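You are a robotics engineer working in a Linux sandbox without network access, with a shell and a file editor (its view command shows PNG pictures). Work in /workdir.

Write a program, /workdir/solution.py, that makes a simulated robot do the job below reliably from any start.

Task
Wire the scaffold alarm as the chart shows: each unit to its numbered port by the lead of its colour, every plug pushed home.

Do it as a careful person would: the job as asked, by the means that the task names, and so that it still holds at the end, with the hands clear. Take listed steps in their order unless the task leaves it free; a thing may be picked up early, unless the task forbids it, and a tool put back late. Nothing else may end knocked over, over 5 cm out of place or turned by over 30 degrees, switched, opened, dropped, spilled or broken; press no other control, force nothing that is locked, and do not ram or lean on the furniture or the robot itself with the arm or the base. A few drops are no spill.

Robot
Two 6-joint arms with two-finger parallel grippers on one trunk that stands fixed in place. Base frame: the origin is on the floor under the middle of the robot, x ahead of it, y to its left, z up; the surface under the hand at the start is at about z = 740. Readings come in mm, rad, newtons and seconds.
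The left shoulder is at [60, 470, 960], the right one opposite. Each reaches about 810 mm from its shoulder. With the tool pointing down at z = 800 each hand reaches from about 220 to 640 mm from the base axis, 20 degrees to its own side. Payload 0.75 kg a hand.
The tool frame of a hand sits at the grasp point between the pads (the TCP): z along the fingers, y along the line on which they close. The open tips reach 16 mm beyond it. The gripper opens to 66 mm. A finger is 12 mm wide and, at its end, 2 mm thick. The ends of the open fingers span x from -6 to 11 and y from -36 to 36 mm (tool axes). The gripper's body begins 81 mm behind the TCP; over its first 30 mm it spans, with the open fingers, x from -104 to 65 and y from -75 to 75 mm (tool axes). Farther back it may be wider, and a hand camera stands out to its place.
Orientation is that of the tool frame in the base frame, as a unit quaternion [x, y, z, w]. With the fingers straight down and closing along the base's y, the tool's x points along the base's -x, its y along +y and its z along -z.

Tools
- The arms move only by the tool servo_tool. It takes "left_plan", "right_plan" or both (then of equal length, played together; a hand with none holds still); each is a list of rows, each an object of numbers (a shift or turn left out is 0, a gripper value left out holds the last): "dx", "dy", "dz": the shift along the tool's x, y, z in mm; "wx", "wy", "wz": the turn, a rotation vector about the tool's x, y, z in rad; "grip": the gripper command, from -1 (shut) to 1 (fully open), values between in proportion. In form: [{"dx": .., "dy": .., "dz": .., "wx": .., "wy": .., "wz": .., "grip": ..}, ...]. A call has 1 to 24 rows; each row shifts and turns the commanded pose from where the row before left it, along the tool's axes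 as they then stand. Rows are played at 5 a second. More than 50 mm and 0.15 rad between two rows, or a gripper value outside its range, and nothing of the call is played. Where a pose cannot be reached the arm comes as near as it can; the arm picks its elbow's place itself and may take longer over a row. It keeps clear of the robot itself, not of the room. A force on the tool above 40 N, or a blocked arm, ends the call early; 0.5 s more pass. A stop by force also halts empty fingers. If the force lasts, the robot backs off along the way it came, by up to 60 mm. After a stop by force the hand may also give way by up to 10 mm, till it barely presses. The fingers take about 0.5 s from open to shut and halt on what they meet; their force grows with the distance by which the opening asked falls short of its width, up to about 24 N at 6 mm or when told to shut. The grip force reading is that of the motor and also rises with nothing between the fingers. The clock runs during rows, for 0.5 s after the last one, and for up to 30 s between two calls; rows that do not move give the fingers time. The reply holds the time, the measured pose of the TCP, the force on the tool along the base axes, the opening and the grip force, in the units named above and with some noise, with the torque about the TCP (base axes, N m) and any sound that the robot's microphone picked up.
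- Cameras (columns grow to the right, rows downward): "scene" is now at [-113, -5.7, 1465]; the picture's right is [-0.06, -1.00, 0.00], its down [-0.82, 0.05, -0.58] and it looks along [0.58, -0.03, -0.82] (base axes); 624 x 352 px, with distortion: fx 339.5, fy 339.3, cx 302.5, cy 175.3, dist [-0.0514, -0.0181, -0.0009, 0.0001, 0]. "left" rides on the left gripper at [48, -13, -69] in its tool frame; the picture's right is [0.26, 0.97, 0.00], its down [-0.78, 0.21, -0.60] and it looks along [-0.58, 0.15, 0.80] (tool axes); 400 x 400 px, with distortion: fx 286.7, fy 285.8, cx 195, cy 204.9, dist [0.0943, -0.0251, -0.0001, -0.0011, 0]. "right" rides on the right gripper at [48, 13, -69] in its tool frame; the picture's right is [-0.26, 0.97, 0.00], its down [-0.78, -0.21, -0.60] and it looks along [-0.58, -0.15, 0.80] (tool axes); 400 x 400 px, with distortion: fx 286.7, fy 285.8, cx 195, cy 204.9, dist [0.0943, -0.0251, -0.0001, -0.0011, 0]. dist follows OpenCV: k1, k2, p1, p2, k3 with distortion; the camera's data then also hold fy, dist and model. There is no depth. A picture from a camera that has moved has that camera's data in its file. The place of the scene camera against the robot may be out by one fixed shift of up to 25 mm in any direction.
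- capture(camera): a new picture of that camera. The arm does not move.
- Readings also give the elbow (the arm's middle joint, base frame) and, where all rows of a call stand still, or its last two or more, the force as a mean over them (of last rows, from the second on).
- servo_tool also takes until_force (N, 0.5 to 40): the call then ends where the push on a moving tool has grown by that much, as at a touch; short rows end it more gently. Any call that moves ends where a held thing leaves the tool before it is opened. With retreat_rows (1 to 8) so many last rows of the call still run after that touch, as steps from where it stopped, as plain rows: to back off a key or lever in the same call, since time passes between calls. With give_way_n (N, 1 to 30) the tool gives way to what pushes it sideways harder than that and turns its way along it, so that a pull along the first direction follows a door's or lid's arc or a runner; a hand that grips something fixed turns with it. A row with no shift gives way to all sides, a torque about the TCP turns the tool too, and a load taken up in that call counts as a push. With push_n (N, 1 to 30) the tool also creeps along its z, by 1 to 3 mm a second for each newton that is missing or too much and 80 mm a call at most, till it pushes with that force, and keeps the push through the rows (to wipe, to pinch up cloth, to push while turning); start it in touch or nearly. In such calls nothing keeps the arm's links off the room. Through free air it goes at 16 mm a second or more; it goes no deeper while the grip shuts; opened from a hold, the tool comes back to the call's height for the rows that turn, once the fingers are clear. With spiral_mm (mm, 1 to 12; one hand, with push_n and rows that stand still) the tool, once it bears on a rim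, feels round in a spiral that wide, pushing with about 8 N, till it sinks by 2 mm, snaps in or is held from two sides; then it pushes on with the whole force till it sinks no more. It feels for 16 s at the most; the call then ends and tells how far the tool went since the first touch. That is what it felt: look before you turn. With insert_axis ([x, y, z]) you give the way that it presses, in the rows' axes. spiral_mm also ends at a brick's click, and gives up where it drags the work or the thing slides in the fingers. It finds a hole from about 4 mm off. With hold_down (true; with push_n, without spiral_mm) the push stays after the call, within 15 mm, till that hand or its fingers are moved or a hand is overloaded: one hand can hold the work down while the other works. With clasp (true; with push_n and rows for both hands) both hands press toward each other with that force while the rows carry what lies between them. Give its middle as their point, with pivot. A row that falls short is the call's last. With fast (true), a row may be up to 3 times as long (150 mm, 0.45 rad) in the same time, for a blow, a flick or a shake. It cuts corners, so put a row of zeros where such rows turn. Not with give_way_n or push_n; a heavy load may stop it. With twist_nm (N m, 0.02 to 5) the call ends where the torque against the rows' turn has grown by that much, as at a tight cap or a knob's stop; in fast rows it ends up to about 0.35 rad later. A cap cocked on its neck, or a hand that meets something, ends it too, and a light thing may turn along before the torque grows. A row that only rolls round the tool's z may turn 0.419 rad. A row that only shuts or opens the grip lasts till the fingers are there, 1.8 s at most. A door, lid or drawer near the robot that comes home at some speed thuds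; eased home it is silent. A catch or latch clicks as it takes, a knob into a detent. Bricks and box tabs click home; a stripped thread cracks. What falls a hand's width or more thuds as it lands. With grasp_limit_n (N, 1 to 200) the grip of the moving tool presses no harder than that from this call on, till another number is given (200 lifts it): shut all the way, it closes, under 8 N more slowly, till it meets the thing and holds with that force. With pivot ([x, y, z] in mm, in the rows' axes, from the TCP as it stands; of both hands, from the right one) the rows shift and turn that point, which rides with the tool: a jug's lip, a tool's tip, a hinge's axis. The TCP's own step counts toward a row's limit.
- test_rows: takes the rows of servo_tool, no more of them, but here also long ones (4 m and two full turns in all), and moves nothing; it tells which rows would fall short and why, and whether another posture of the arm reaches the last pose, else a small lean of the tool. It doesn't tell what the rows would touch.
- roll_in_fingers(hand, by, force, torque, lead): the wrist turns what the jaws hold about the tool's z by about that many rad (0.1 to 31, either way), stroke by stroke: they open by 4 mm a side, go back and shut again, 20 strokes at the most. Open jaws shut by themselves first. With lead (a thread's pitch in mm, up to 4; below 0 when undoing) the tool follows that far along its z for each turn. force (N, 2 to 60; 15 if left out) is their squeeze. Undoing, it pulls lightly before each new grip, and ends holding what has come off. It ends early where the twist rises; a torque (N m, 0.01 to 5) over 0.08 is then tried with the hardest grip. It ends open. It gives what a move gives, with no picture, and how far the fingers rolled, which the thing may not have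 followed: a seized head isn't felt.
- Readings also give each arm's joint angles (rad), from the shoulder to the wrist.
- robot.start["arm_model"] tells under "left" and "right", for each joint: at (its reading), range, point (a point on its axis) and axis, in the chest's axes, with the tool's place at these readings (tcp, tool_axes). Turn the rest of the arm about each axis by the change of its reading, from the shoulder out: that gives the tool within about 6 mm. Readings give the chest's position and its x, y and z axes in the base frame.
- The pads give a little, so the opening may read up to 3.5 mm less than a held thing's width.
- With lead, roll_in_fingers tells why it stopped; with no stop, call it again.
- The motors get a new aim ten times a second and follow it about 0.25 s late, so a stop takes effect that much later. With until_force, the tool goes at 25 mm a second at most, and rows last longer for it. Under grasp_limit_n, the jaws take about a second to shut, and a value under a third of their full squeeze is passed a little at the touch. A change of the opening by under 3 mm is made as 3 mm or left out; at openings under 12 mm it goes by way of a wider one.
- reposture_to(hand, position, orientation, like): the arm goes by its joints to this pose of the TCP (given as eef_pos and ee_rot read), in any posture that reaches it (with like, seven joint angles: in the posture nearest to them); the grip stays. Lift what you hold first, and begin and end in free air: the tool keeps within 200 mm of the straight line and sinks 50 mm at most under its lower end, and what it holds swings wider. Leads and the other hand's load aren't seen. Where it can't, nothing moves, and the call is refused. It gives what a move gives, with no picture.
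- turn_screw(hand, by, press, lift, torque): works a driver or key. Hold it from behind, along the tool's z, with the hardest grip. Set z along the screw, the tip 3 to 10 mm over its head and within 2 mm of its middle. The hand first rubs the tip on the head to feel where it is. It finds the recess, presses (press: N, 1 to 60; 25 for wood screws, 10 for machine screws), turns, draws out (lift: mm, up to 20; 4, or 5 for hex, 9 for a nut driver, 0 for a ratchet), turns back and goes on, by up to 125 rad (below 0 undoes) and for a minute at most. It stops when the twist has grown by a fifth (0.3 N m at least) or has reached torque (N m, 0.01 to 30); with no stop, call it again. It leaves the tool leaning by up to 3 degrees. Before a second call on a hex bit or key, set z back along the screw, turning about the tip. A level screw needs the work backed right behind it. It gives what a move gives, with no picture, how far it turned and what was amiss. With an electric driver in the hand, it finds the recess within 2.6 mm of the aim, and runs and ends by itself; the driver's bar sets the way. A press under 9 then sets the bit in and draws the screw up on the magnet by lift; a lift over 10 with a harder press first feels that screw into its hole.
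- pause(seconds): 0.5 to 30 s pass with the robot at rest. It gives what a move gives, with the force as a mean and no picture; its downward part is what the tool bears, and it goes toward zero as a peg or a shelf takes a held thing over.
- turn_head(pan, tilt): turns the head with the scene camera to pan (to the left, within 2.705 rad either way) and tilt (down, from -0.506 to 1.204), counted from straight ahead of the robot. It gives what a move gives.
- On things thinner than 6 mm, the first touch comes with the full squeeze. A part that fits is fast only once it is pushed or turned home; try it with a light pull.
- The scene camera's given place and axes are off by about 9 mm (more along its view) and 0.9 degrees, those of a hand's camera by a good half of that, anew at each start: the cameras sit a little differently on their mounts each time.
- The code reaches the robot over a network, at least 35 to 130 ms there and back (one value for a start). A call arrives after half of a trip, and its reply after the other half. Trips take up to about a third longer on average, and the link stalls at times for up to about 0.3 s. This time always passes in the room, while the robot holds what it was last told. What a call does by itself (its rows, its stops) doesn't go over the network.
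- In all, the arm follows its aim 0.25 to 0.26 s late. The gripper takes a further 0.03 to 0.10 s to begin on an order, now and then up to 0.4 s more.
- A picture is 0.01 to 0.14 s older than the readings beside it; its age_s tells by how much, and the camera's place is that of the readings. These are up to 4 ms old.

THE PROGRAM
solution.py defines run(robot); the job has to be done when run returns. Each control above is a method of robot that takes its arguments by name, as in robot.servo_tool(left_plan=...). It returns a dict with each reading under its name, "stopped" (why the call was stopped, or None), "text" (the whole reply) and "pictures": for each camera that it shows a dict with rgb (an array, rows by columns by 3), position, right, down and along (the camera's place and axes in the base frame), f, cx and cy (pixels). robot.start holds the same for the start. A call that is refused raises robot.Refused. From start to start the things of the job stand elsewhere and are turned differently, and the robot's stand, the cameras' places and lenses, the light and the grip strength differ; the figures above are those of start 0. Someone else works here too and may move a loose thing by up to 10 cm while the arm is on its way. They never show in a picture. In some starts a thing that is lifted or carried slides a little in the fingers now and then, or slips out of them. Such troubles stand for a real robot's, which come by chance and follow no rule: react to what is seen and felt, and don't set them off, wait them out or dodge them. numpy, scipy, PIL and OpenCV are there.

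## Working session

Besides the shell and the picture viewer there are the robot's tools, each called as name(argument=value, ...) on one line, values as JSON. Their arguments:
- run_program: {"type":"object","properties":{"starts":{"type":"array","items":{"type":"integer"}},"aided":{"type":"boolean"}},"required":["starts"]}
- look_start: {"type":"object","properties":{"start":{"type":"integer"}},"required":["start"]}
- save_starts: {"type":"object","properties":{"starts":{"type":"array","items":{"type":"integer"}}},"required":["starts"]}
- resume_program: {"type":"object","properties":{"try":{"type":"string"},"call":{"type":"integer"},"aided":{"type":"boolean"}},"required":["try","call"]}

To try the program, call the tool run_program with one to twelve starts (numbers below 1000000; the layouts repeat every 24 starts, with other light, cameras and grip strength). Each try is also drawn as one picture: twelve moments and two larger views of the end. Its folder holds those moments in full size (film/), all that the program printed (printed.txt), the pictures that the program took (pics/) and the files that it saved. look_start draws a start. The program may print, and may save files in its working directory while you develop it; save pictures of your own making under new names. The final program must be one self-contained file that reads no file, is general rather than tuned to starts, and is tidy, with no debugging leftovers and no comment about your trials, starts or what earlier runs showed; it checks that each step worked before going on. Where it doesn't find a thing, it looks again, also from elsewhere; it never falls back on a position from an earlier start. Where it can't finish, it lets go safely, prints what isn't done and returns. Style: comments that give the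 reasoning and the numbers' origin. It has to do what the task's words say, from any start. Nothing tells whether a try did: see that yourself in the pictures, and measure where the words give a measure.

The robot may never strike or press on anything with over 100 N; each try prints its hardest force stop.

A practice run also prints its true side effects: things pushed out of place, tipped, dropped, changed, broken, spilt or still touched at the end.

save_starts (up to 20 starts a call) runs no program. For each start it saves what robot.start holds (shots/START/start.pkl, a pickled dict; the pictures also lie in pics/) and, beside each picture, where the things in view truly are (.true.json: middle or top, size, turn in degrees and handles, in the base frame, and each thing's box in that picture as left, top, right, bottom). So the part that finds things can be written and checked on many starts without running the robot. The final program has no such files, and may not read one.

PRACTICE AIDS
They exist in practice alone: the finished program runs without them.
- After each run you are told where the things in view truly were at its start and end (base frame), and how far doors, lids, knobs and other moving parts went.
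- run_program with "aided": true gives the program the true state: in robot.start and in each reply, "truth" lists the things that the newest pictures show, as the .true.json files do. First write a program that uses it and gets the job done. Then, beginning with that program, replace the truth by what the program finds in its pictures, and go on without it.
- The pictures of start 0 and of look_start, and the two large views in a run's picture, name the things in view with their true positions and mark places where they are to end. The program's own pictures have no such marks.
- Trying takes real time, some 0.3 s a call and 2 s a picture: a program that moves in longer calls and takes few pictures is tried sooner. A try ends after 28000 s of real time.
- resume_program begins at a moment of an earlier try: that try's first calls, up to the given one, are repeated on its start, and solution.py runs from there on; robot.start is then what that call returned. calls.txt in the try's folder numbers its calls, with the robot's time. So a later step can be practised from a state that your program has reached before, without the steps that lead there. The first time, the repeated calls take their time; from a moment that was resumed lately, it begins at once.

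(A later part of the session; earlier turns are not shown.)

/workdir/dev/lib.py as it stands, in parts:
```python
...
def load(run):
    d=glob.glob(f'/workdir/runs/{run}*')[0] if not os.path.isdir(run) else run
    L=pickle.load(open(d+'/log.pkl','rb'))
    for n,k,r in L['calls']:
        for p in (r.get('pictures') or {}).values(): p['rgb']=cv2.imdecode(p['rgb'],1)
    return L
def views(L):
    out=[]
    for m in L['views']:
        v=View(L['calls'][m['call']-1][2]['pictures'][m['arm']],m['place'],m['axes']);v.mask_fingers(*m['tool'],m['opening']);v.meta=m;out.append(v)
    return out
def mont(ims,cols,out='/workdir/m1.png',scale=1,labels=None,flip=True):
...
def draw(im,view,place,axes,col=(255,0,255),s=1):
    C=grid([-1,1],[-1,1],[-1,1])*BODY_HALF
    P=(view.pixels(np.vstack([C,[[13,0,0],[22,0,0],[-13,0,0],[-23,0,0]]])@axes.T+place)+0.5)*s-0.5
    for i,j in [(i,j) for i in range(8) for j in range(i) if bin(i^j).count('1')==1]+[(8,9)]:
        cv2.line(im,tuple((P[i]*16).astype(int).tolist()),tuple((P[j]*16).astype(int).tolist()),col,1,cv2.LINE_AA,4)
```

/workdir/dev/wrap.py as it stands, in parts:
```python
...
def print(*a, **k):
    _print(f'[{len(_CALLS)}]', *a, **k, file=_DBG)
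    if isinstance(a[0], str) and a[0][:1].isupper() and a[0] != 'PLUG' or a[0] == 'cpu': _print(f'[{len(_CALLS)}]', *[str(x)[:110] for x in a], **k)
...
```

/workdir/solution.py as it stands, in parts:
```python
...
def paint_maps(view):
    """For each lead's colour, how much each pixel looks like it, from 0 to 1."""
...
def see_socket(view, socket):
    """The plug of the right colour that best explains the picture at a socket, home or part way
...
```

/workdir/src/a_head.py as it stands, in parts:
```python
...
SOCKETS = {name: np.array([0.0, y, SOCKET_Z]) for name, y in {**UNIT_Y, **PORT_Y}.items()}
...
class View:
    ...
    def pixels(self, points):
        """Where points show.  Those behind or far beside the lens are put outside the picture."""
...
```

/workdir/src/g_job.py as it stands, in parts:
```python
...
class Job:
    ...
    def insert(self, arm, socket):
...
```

View /workdir/m1.png

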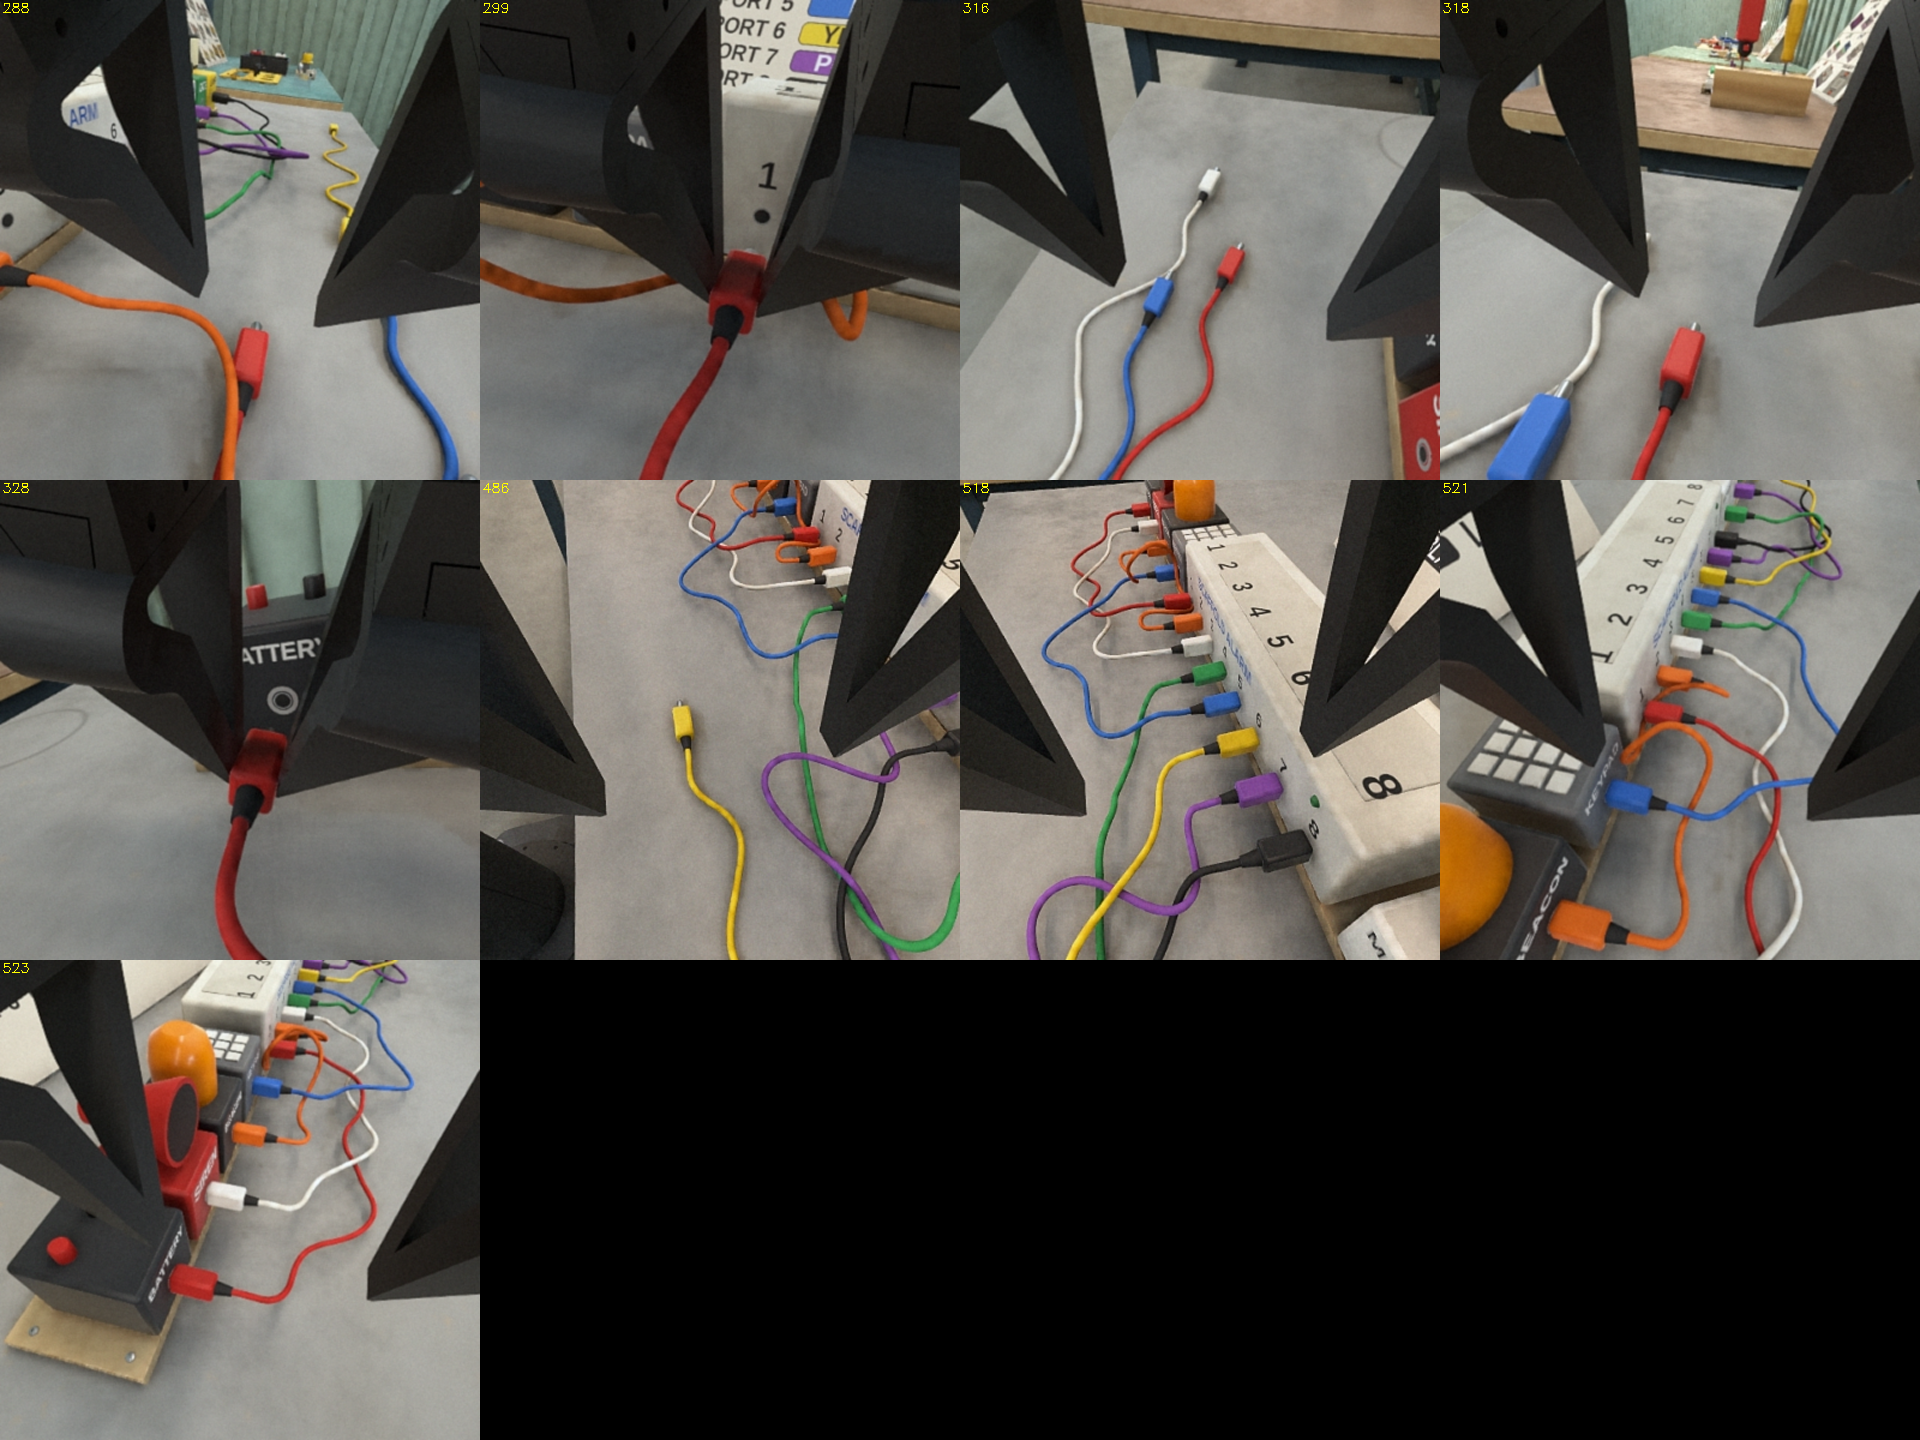

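```bash
cd /workdir && grep -B1 -A0 -e "snap" runs/014_start112/dbg.txt | grep snap | cut -c1-70; grep -n -e snap -e "40 N" -e "^.*PLUG" runs/011_start39/printed.txt | cut -c1-110 | head -70; python3 -c "
import json,glob
f=sorted(glob.glob('shots/16/pics/*scene*.true.json')+glob.glob('shots/16/*scene*.true.json'))[0]
d=json.load(open(f)); print(str(d)[:1500])"
```

```text
[70]    push 8 24 [ 9.5 -0.4 -1.1] [-23.   3.  -3.] snap 
[97]    push 8 24 [ 9.6 -0.1 -0.4] [-17.   2.  -4.] snap 
[123]    push 7 18 [8.1 0.2 0.2] [-12.   4.  -3.] snap 
[164]    push 8 24 [10.   0.2 -1.6] [-14.  10.  -5.] snap 
[191]    push 8 24 [ 8.8 -0.  -0.1] [-25.  -2.  -2.] snap 
[216]    push 7 18 [ 8.9 -0.   0.6] [-18.  -2.  -1.] snap 
[253]    push 8 24 [ 6.8 -0.2  0.7] [-26.  -1.  -1.] snap 
[280]    push 7 18 [ 8.8 -0.3  0. ] [-12.   1.  -5.] snap 
[310]    push 9 38 [ 8.6 -0.8  0.6] [-22. -12.  -4.] snap 
[337]    push 8 24 [8.3 0.5 1.1] [-23.   0.  -1.] snap 
[372]    push 8 24 [7.7 0.2 1.5] [-25.  -0.  -2.] snap 
[401]    push 8 24 [ 8.  -0.6  0.7] [-24.  -2.  -3.] snap 
[426]    push 8 24 [9.  0.1 0.3] [-20.  -4.  -5.] snap 
[453]    push 8 24 [ 7.9  0.5 -0.4] [-17.   7.  -3.] snap 
[480]    push 7 18 [ 8.2 -0.   0.1] [-13.   2.  -6.] snap 
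[508]    push 8 24 [ 8.6  0.2 -0.9] [-21.   4.  -2.] snap 
6:[49] PLUG purple port 7 [-47. -64.   7.] 89 1.01 right cost 0.7 tilt, roll [20. -8.] 12
24:[77] PLUG purple CAMERA [ -51. -426.    7.] -90 0.96 right cost 1.12 tilt, roll [20. 16.] -6
25:[79] PLUG purple CAMERA [ -62. -391.    9.] -72 0.87 right cost 0.39 tilt, roll [24.  8.] -6
43:[106] PLUG black port 8 [-135.  -84.    7.] 92 0.91 right cost 0.18 tilt, roll [24.  0.] 0
60:[134] PLUG black LAMP [-138. -445.    8.] -94 0.99 right cost 0.29 tilt, roll [24.  0.] -18
61:[137] PLUG black LAMP [-134. -419.    8.] -91 0.67 right cost 0.29 tilt, roll [24.  0.] -18
84:[173] PLUG yellow port 6 [-116.   19.    8.] 77 0.83 right cost 0.71 tilt, roll [32.  0.] 12
102:[201] PLUG yellow GATE [-198. -335.    8.] -102 0.68 right cost 0.37 tilt, roll [24.  0.] -6
120:[231] PLUG green port 4 [-168.   11.    7.] 91 0.94 left cost 0.44 tilt, roll [20.  0.] 0
124:[241] PLUG green port 4 [-165.   10.    7.] 91 0.85 left cost 0.46 tilt, roll [20.  0.] 0
147:[277] PLUG green MOTION [-165. -348.    7.] -84 1.05 right cost 0.16 tilt, roll [24.  0.] 0
150:[291] PLUG green MOTION [-166. -270.    7.] -94 0.98 right cost 0.16 tilt, roll [24.  0.] 0
174:[329] PLUG orange port 2 [-80.  40.   7.] -92 0.87 left cost 0.68 tilt, roll [20.  8.] 0
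192:[354] stopped in row 1 (left hand): the force on the tool passed its limit at 40 N (the readings are from 
194:[366] PLUG orange port 2 [-69.  73.   8.] -38 0.75 left cost 0.73 tilt, roll [20.  0.] 0
211:[388] stopped in row 1 (left hand): the force on the tool passed its limit at 40 N (the readings are from 
213:[400] PLUG orange port 2 [-72.  75.   8.] -36 0.8 left cost 0.72 tilt, roll [20.  8.] 0
236:[431] stopped in row 1 (left hand): the force on the tool passed its limit at 40 N (the readings are from 
238:[443] PLUG blue port 5 [-220.   16.    8.] -97 0.82 left cost 0.57 tilt, roll [24. -8.] -6
274:[498] PLUG blue KEYPAD [-159.  369.    7.] 81 1.02 left cost 0.22 tilt, roll [24.  0.] 12
277:[511] PLUG blue KEYPAD [-178.  256.    7.] 93 0.88 left cost 0.22 tilt, roll [24.  0.] 12
295:[540] PLUG white port 3 [-232.  -70.    8.] -92 0.62 left cost 0.33 tilt, roll [20.  0.] 0
332:[597] PLUG white SIREN [-240.  290.    9.] 100 0.71 left cost 0.51 tilt, roll [24.  0.] 18
356:[644] PLUG red port 1 [-123.   75.    7.] -96 0.89 left cost 0.27 tilt, roll [24.  0.] 6
379:[682] PLUG red BATTERY [-117.  449.    7.] 91 0.94 left cost 0.5 tilt, roll [24.  0.] 24
380:[684] PLUG red BATTERY [-120.  412.    7.] 78 0.74 left cost 0.52 tilt, roll [24.  0.] 24
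{'time_s': 0.0, 'things': [{'name': 'red lead', 'centre': [438.0, 267.0, 743.0], 'corners': [[430.0, 106.0, 746.0], [430.0, 106.0, 746.0], [447.0, 427.0, 746.0], [447.0, 427.0, 746.0]], 'top_z': 747.0, 'box': [162, 150, 279, 169]}, {'name': 'red plug', 'centre': [448.0, 448.0, 746.0], 'size': [13.0, 13.0, 46.0], 'yaw': -47.0, 'tilt': 90, 'foot_top_z': [740.0, 753.0], 'box': [147, 149, 162, 157]}, {'name': 'red plug', 'centre': [429.0, 85.0, 746.0], 'size': [13.0, 13.0, 46.0], 'yaw': -45.0, 'tilt': 90, 'foot_top_z': [740.0, 753.0], 'box': [279, 162, 297, 169]}, {'name': 'white lead', 'centre': [372.0, 316.0, 743.0], 'corners': [[360.0, 155.0, 746.0], [360.0, 155.0, 746.0], [403.0, 474.0, 746.0], [403.0, 474.0, 746.0]], 'top_z': 747.0, 'box': [139, 165, 256, 191]}, {'name': 'white plug', 'centre': [405.0, 494.0, 746.0], 'size': [13.0, 13.0, 46.0], 'yaw': -26.0, 'tilt': 90, 'foot_top_z': [740.0, 753.0], 'box': [125, 160, 140, 168]}, {'name': 'white plug', 'centre': [358.0, 134.0, 746.0], 'size': [13.0, 13.0, 46.0], 'yaw': -1.0, 'tilt': 90, 'foot_top_z': [740.0, 753.0], 'box': [256, 183, 274, 191]}, {'name': 'orange lead', 'centre': [488.0, 233.0, 743.0], 'corners': [[468.0, 73.0, 746.0], [468.0, 73.0, 746.0], [507.0, 393.0, 746.0], [507.0, 393.0, 746.0]], 'top_z': 747.0, 'box': [181, 136, 293, 157]}, {'name': 'orange plug', 'centre': [510.0, 413.0, 746.0], 'size': [13.0, 13.0, 46.0], 'yaw': -52.0, 'tilt': 90, 'foot_top_z': [740.0, 753.0], 'box': [166, 132, 182, 140]}, {'name': '
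```

```bash
cd /workdir && python3 -c "
import cv2
a=cv2.imread('runs/014_start112/film.png');print(a.shape)
h=a.shape[0]
cv2.imwrite('m2.png',a[int(h*0.55):])"
```

```text
(1000, 1280, 3)
```

View /workdir/m2.png

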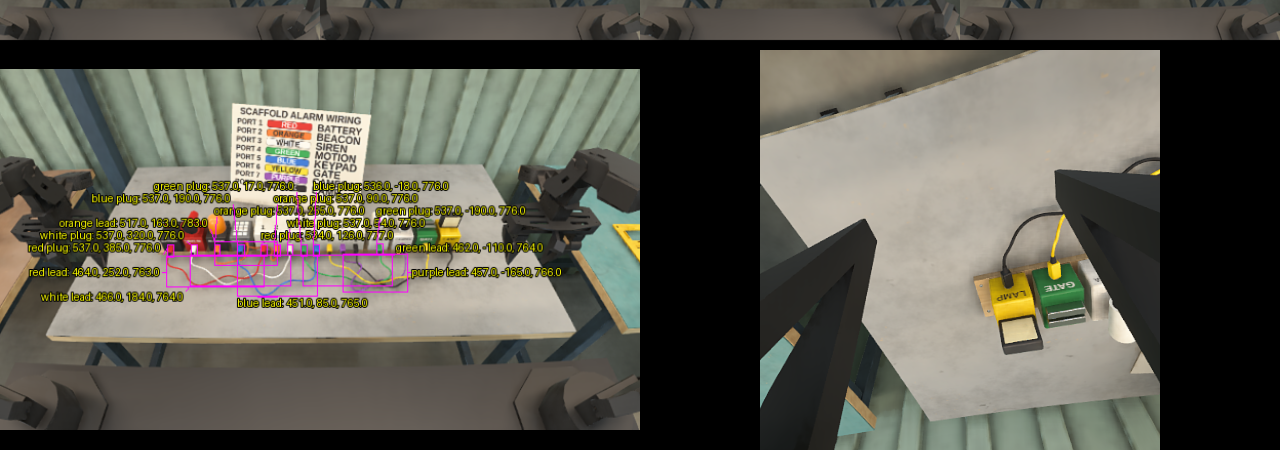

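```bash
cd /workdir && sed -n 174,237p runs/011_start39/printed.txt | cut -c1-90 | grep -v "down\|above"; python3 - <<'E'
import sys; sys.path.insert(0,'dev')
from lib import *
L=load('011_start39')
V=views(L)
S=[v for v in V if 325<=v.meta['call']<=445]
mont([v.rgb for v in S],5,scale=0.95,labels=[v.meta['call'] for v in S])
E
```

```text
[329] PLUG orange port 2 [-80.  40.   7.] -92 0.87 left cost 0.68 tilt, roll [20.  8.] 0
[332]    seen [-80.1  39.3   7.7] -90 0.8 [-0.09  0.02  1.  ]
[339]    width 12.0 held [ 2.5   0.   10.54] [-0.94  0.    0.34] F [-4.  4.  7.]
[342]    carried 12.0 [-25.   -1.1   1.3]
[344]    near -12 [-13.1   0.4  -2.6]
[345]    near -6 [-5.1 -0.3 -2. ]
[346]    near -2 [-2.2  0.8 -1.3]
[347]    push 2 0 [0.8 0.6 0.5] [-4.  3.  1.] 
[348]    push 4 3 [1.9 0.7 0.5] [-7.  2.  2.] 
[349]    push 5 7 [3.2 0.9 0.5] [-14.   4.   3.] 
[350]    push 6 11 [3.7 0.8 0.6] [-15.   2.   1.] 
[351]    push 7 15 [4.6 0.9 0.6] [-21.   3.  -1.] 
[352]    push 8 19 [6.1 0.8 0.7] [-16.  -3.  -3.] 
[353]    push 9 23 [9.  1.1 0.6] [-26.   1.  -2.] SNAP
[354] stopped in row 1 (left hand): the force on the tool passed its limit at 40 N (the re
[366] swept {'red': [([-118.0, 450.0], 91, 0.93)], 'orange': [([-77.0, 383.0], 72, 0.98), 
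[366] PLUG orange port 2 [-69.  73.   8.] -38 0.75 left cost 0.73 tilt, roll [20.  0.] 0
[368]    seen [-68.1  71.5   7.1] -33 0.78 [-0.05 -0.    1.  ]
[375]    width 12.0 held [ 3.66  0.   10.62] [-0.94  0.    0.34] F [-3.  1.  4.]
[377]    carried 12.0 [-24.7   0.4   0.6]
[379]    near -12 [-13.4  -0.7  -1.6]
[380]    near -6 [-7.5 -0.7 -1.2]
[381]    near -2 [-1.8  0.2 -0.1]
[382]    push 2 0 [2.2 0.6 0.7] [-2.  2.  6.] 
[383]    push 4 3 [3.7 0.8 1.1] [-5.  2.  0.] 
[384]    push 5 7 [4.9 1.  1.3] [-5. -3.  0.] 
[385]    push 6 11 [5.8 0.9 1.2] [-15.   2.   0.] 
[386]    push 7 15 [6.3 0.9 1.2] [-14.  -2.   2.] 
[387]    push 8 19 [6.8 0.9 1. ] [-25.   2.   1.] 
[388] stopped in row 1 (left hand): the force on the tool passed its limit at 40 N (the re
[400] swept {'red': [([-117.0, 449.0], 90, 0.92)], 'orange': [([-78.0, 379.0], 67, 0.96), 
[400] PLUG orange port 2 [-72.  75.   8.] -36 0.8 left cost 0.72 tilt, roll [20.  8.] 0
[402]    seen [-72.7  72.9   8.8] -31 0.82 [-0.13  0.07  0.99]
[409]    width 12.0 held [ 2.22  0.   10.13] [-0.94  0.    0.34] F [ 1. -2.  7.]
[411]    carried 12.0 [-25.1   0.4  -2.6]
[413]    near -12 [-12.1  -0.2   1.6]
[414]    near -6 [-7.  -0.5 -0.1]
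[415]    near -2 [-2.3 -0.8 -0.5]
[416]    push 2 0 [ 0.7 -0.9 -1.1] [-2.  0.  3.] 
[417]    push 4 3 [ 0.7 -1.7 -1.8] [-7. -0.  2.] 
[418]    push 5 7 [ 0.8 -1.8 -1.8] [-14.   3.   3.] 
[422]    near -12 [-12.8  -0.    2.2]
[423]    near -6 [-7.2 -0.3  2.4]
[424]    near -2 [-1.2 -0.3  2.1]
[425]    push 2 0 [1.7 0.6 2.6] [-1.  1.  2.] 
[426]    push 4 3 [3.4 0.7 2.7] [-3. -1.  3.] 
[427]    push 5 7 [3.7 0.9 2.7] [-11.   1.   0.] 
[428]    push 6 11 [4.3 0.7 2.5] [-17.   4.   2.] 
[429]    push 7 15 [4.6 0.9 2.7] [-20.   4.   2.] 
[430]    push 8 19 [5.2 0.9 2.5] [-21.   1.   1.] 
[431] stopped in row 1 (left hand): the force on the tool passed its limit at 40 N (the re
[443] swept {'red': [([-117.0, 450.0], 91, 0.95)], 'orange': [([-81.0, 375.0], 65, 0.97), 
```

View /workdir/m1.png

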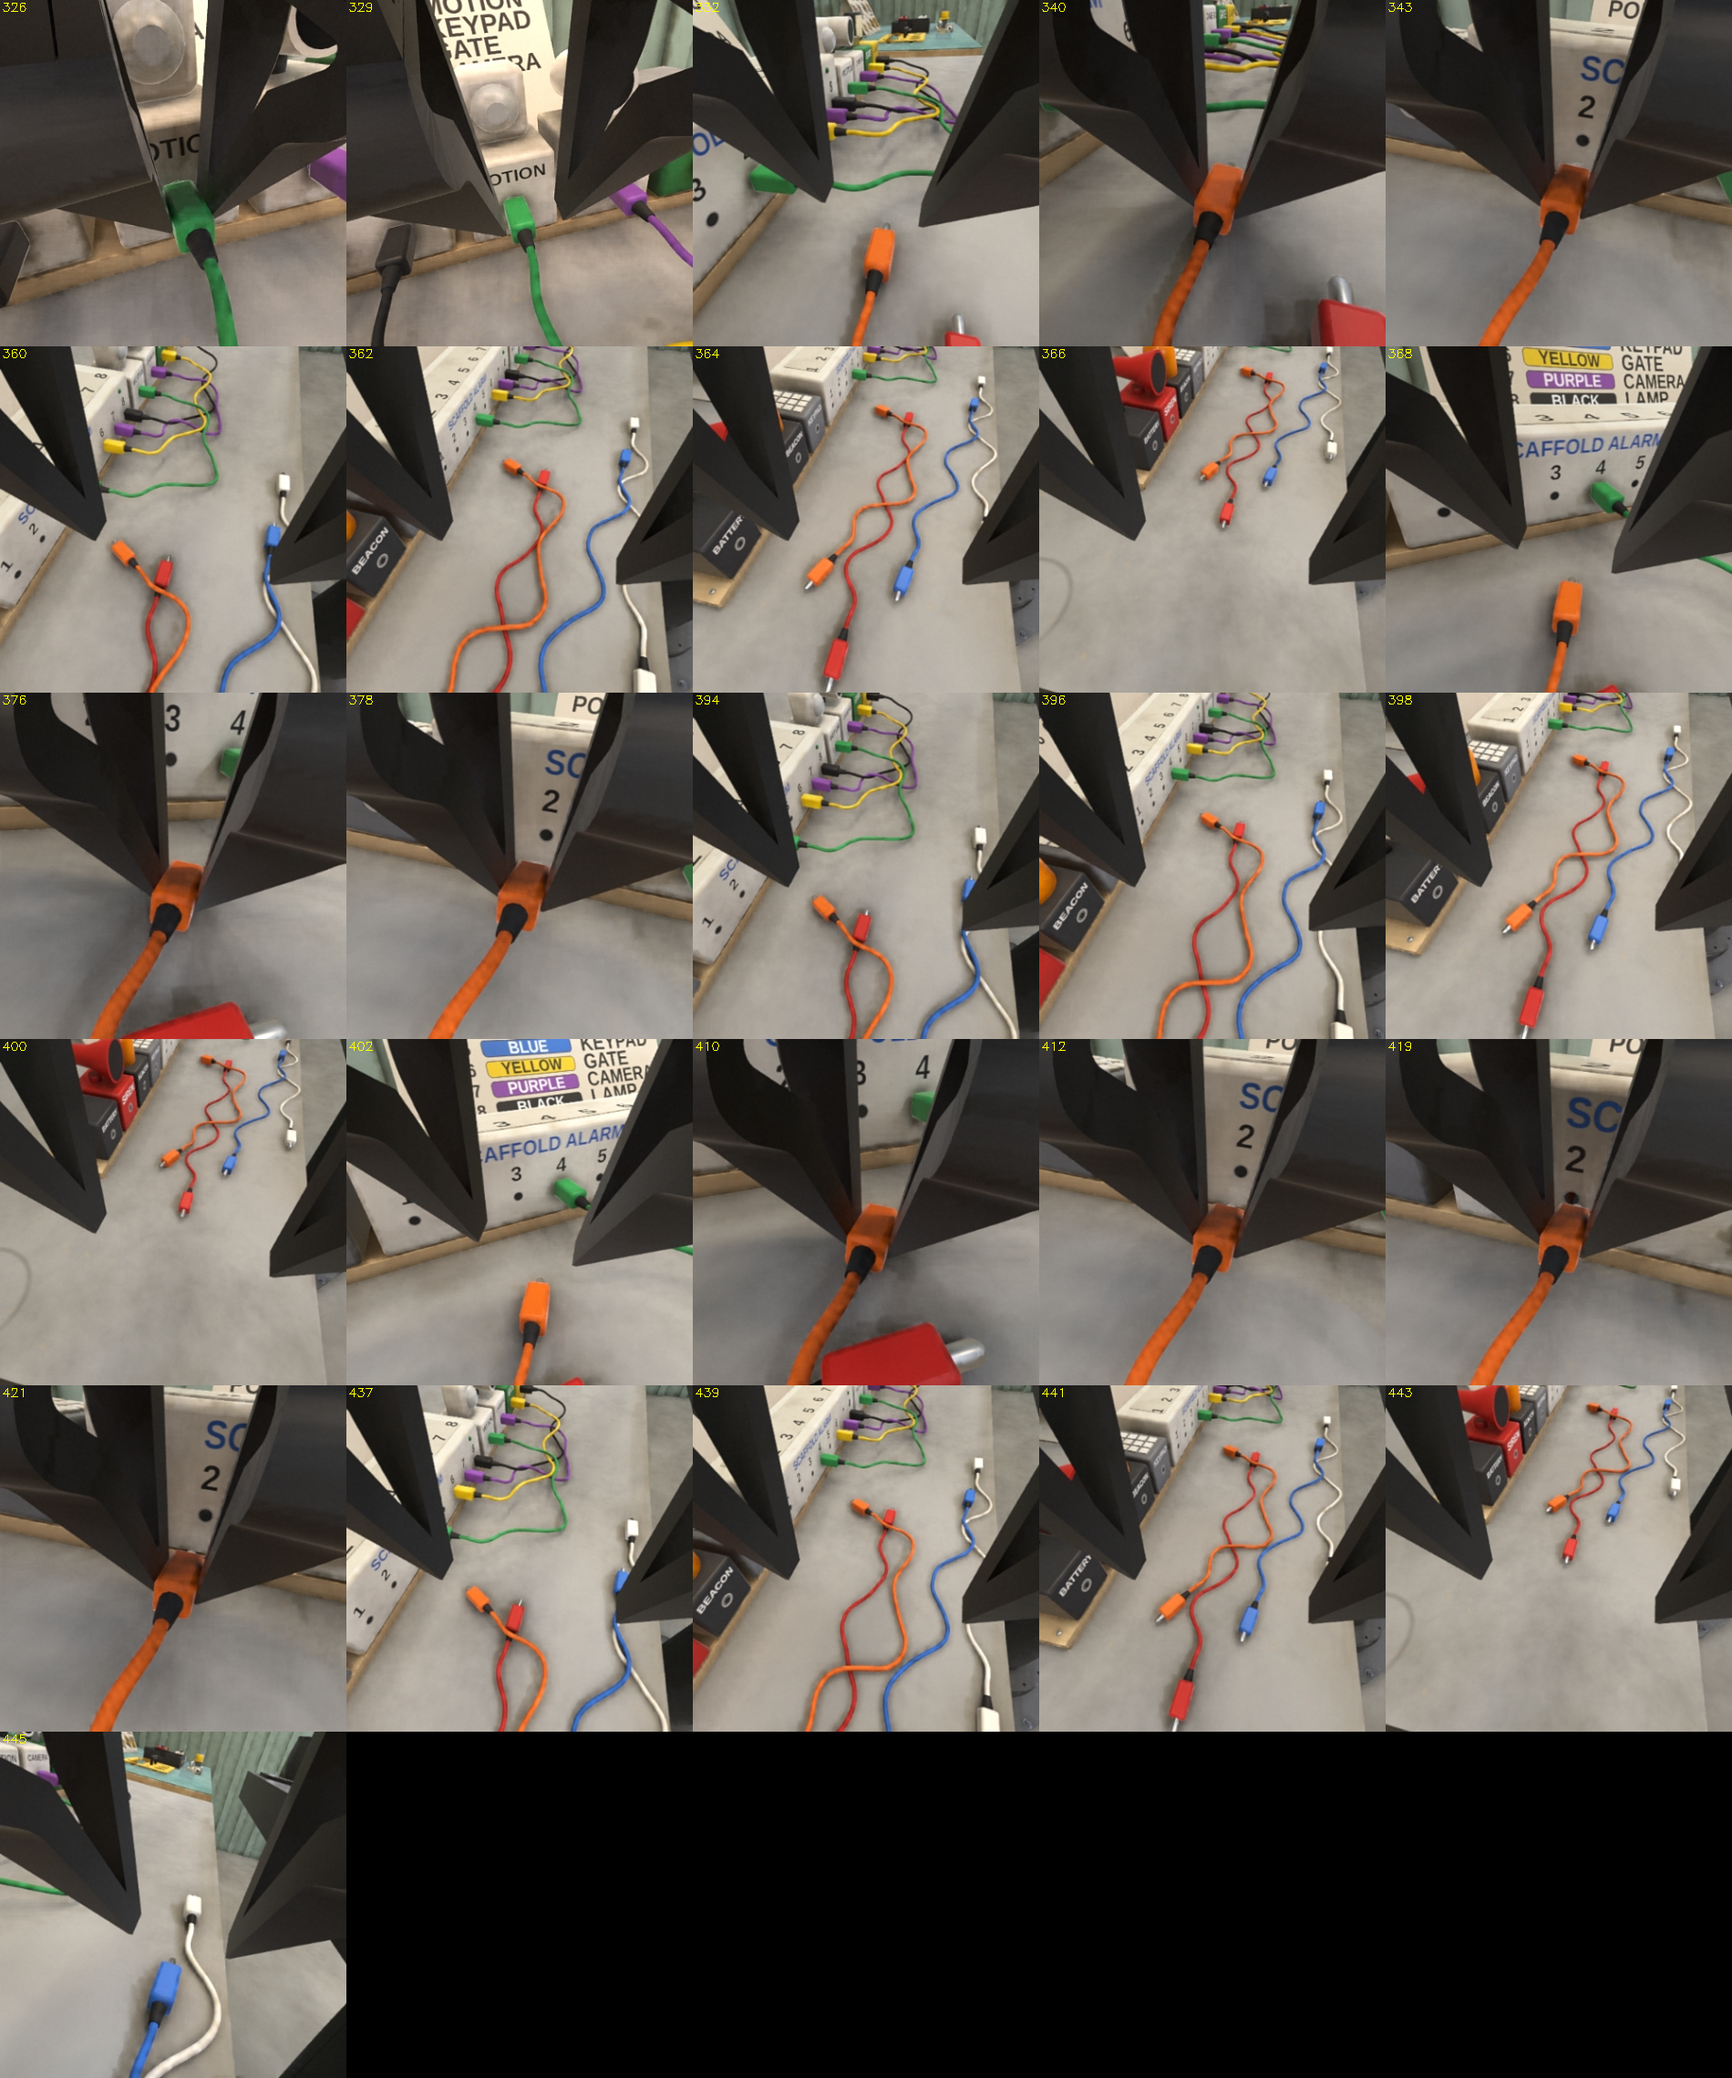

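```bash
cd /workdir && sed -n '295,312p' runs/014_start112/calls.txt | tr '\n' ';'; cat > dev/t23.py <<'E'
import sys; sys.path.insert(0,'dev')
from lib import *
L=load(sys.argv[1]); first=int(sys.argv[2])
V=views(L)
ims=[];lab=[]
for v in V:
    if v.meta['call']>=first:
        v.paint=paint_maps(v)
        for sock,s in SOCKETS.items():
            if len(sys.argv)>3 and sock not in sys.argv[3].split(','): continue
            p=see_socket(v,sock)
            if p:
                S=6
                im=cv2.resize(v.rgb,None,fx=S,fy=S,interpolation=cv2.INTER_CUBIC).clip(0,255).astype(np.uint8)
                draw(im,v,s-13*X,p.axes,(0,255,255),S)
                c=np.int32(v.pixels(s-13*X)*S); pad=cv2.copyMakeBorder(im,300,300,300,300,0)
                ims.append(pad[c[1]+190:c[1]+410,c[0]+130:c[0]+470]);lab.append(f"{v.meta['call']} {sock} {p.likeness:.2f} {(p.place-s+13*X).round(1)}")
mont(ims,5,labels=lab)
E
python3 dev/t23.py 014_start112 510
```

```text
295 459.0 s servo_tool;296 460.4 s servo_tool;297 466.1 s servo_tool;298 467.5 s servo_tool;299 467.6 s capture;300 469.5 s servo_tool;301 470.7 s servo_tool;302 471.9 s servo_tool;303 472.8 s servo_tool;304 473.6 s servo_tool;305 474.4 s servo_tool;306 475.2 s servo_tool;307 476.1 s servo_tool;308 476.9 s servo_tool;309 477.8 s servo_tool;310 478.9 s servo_tool;311 479.7 s servo_tool;312 480.7 s servo_tool;
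```

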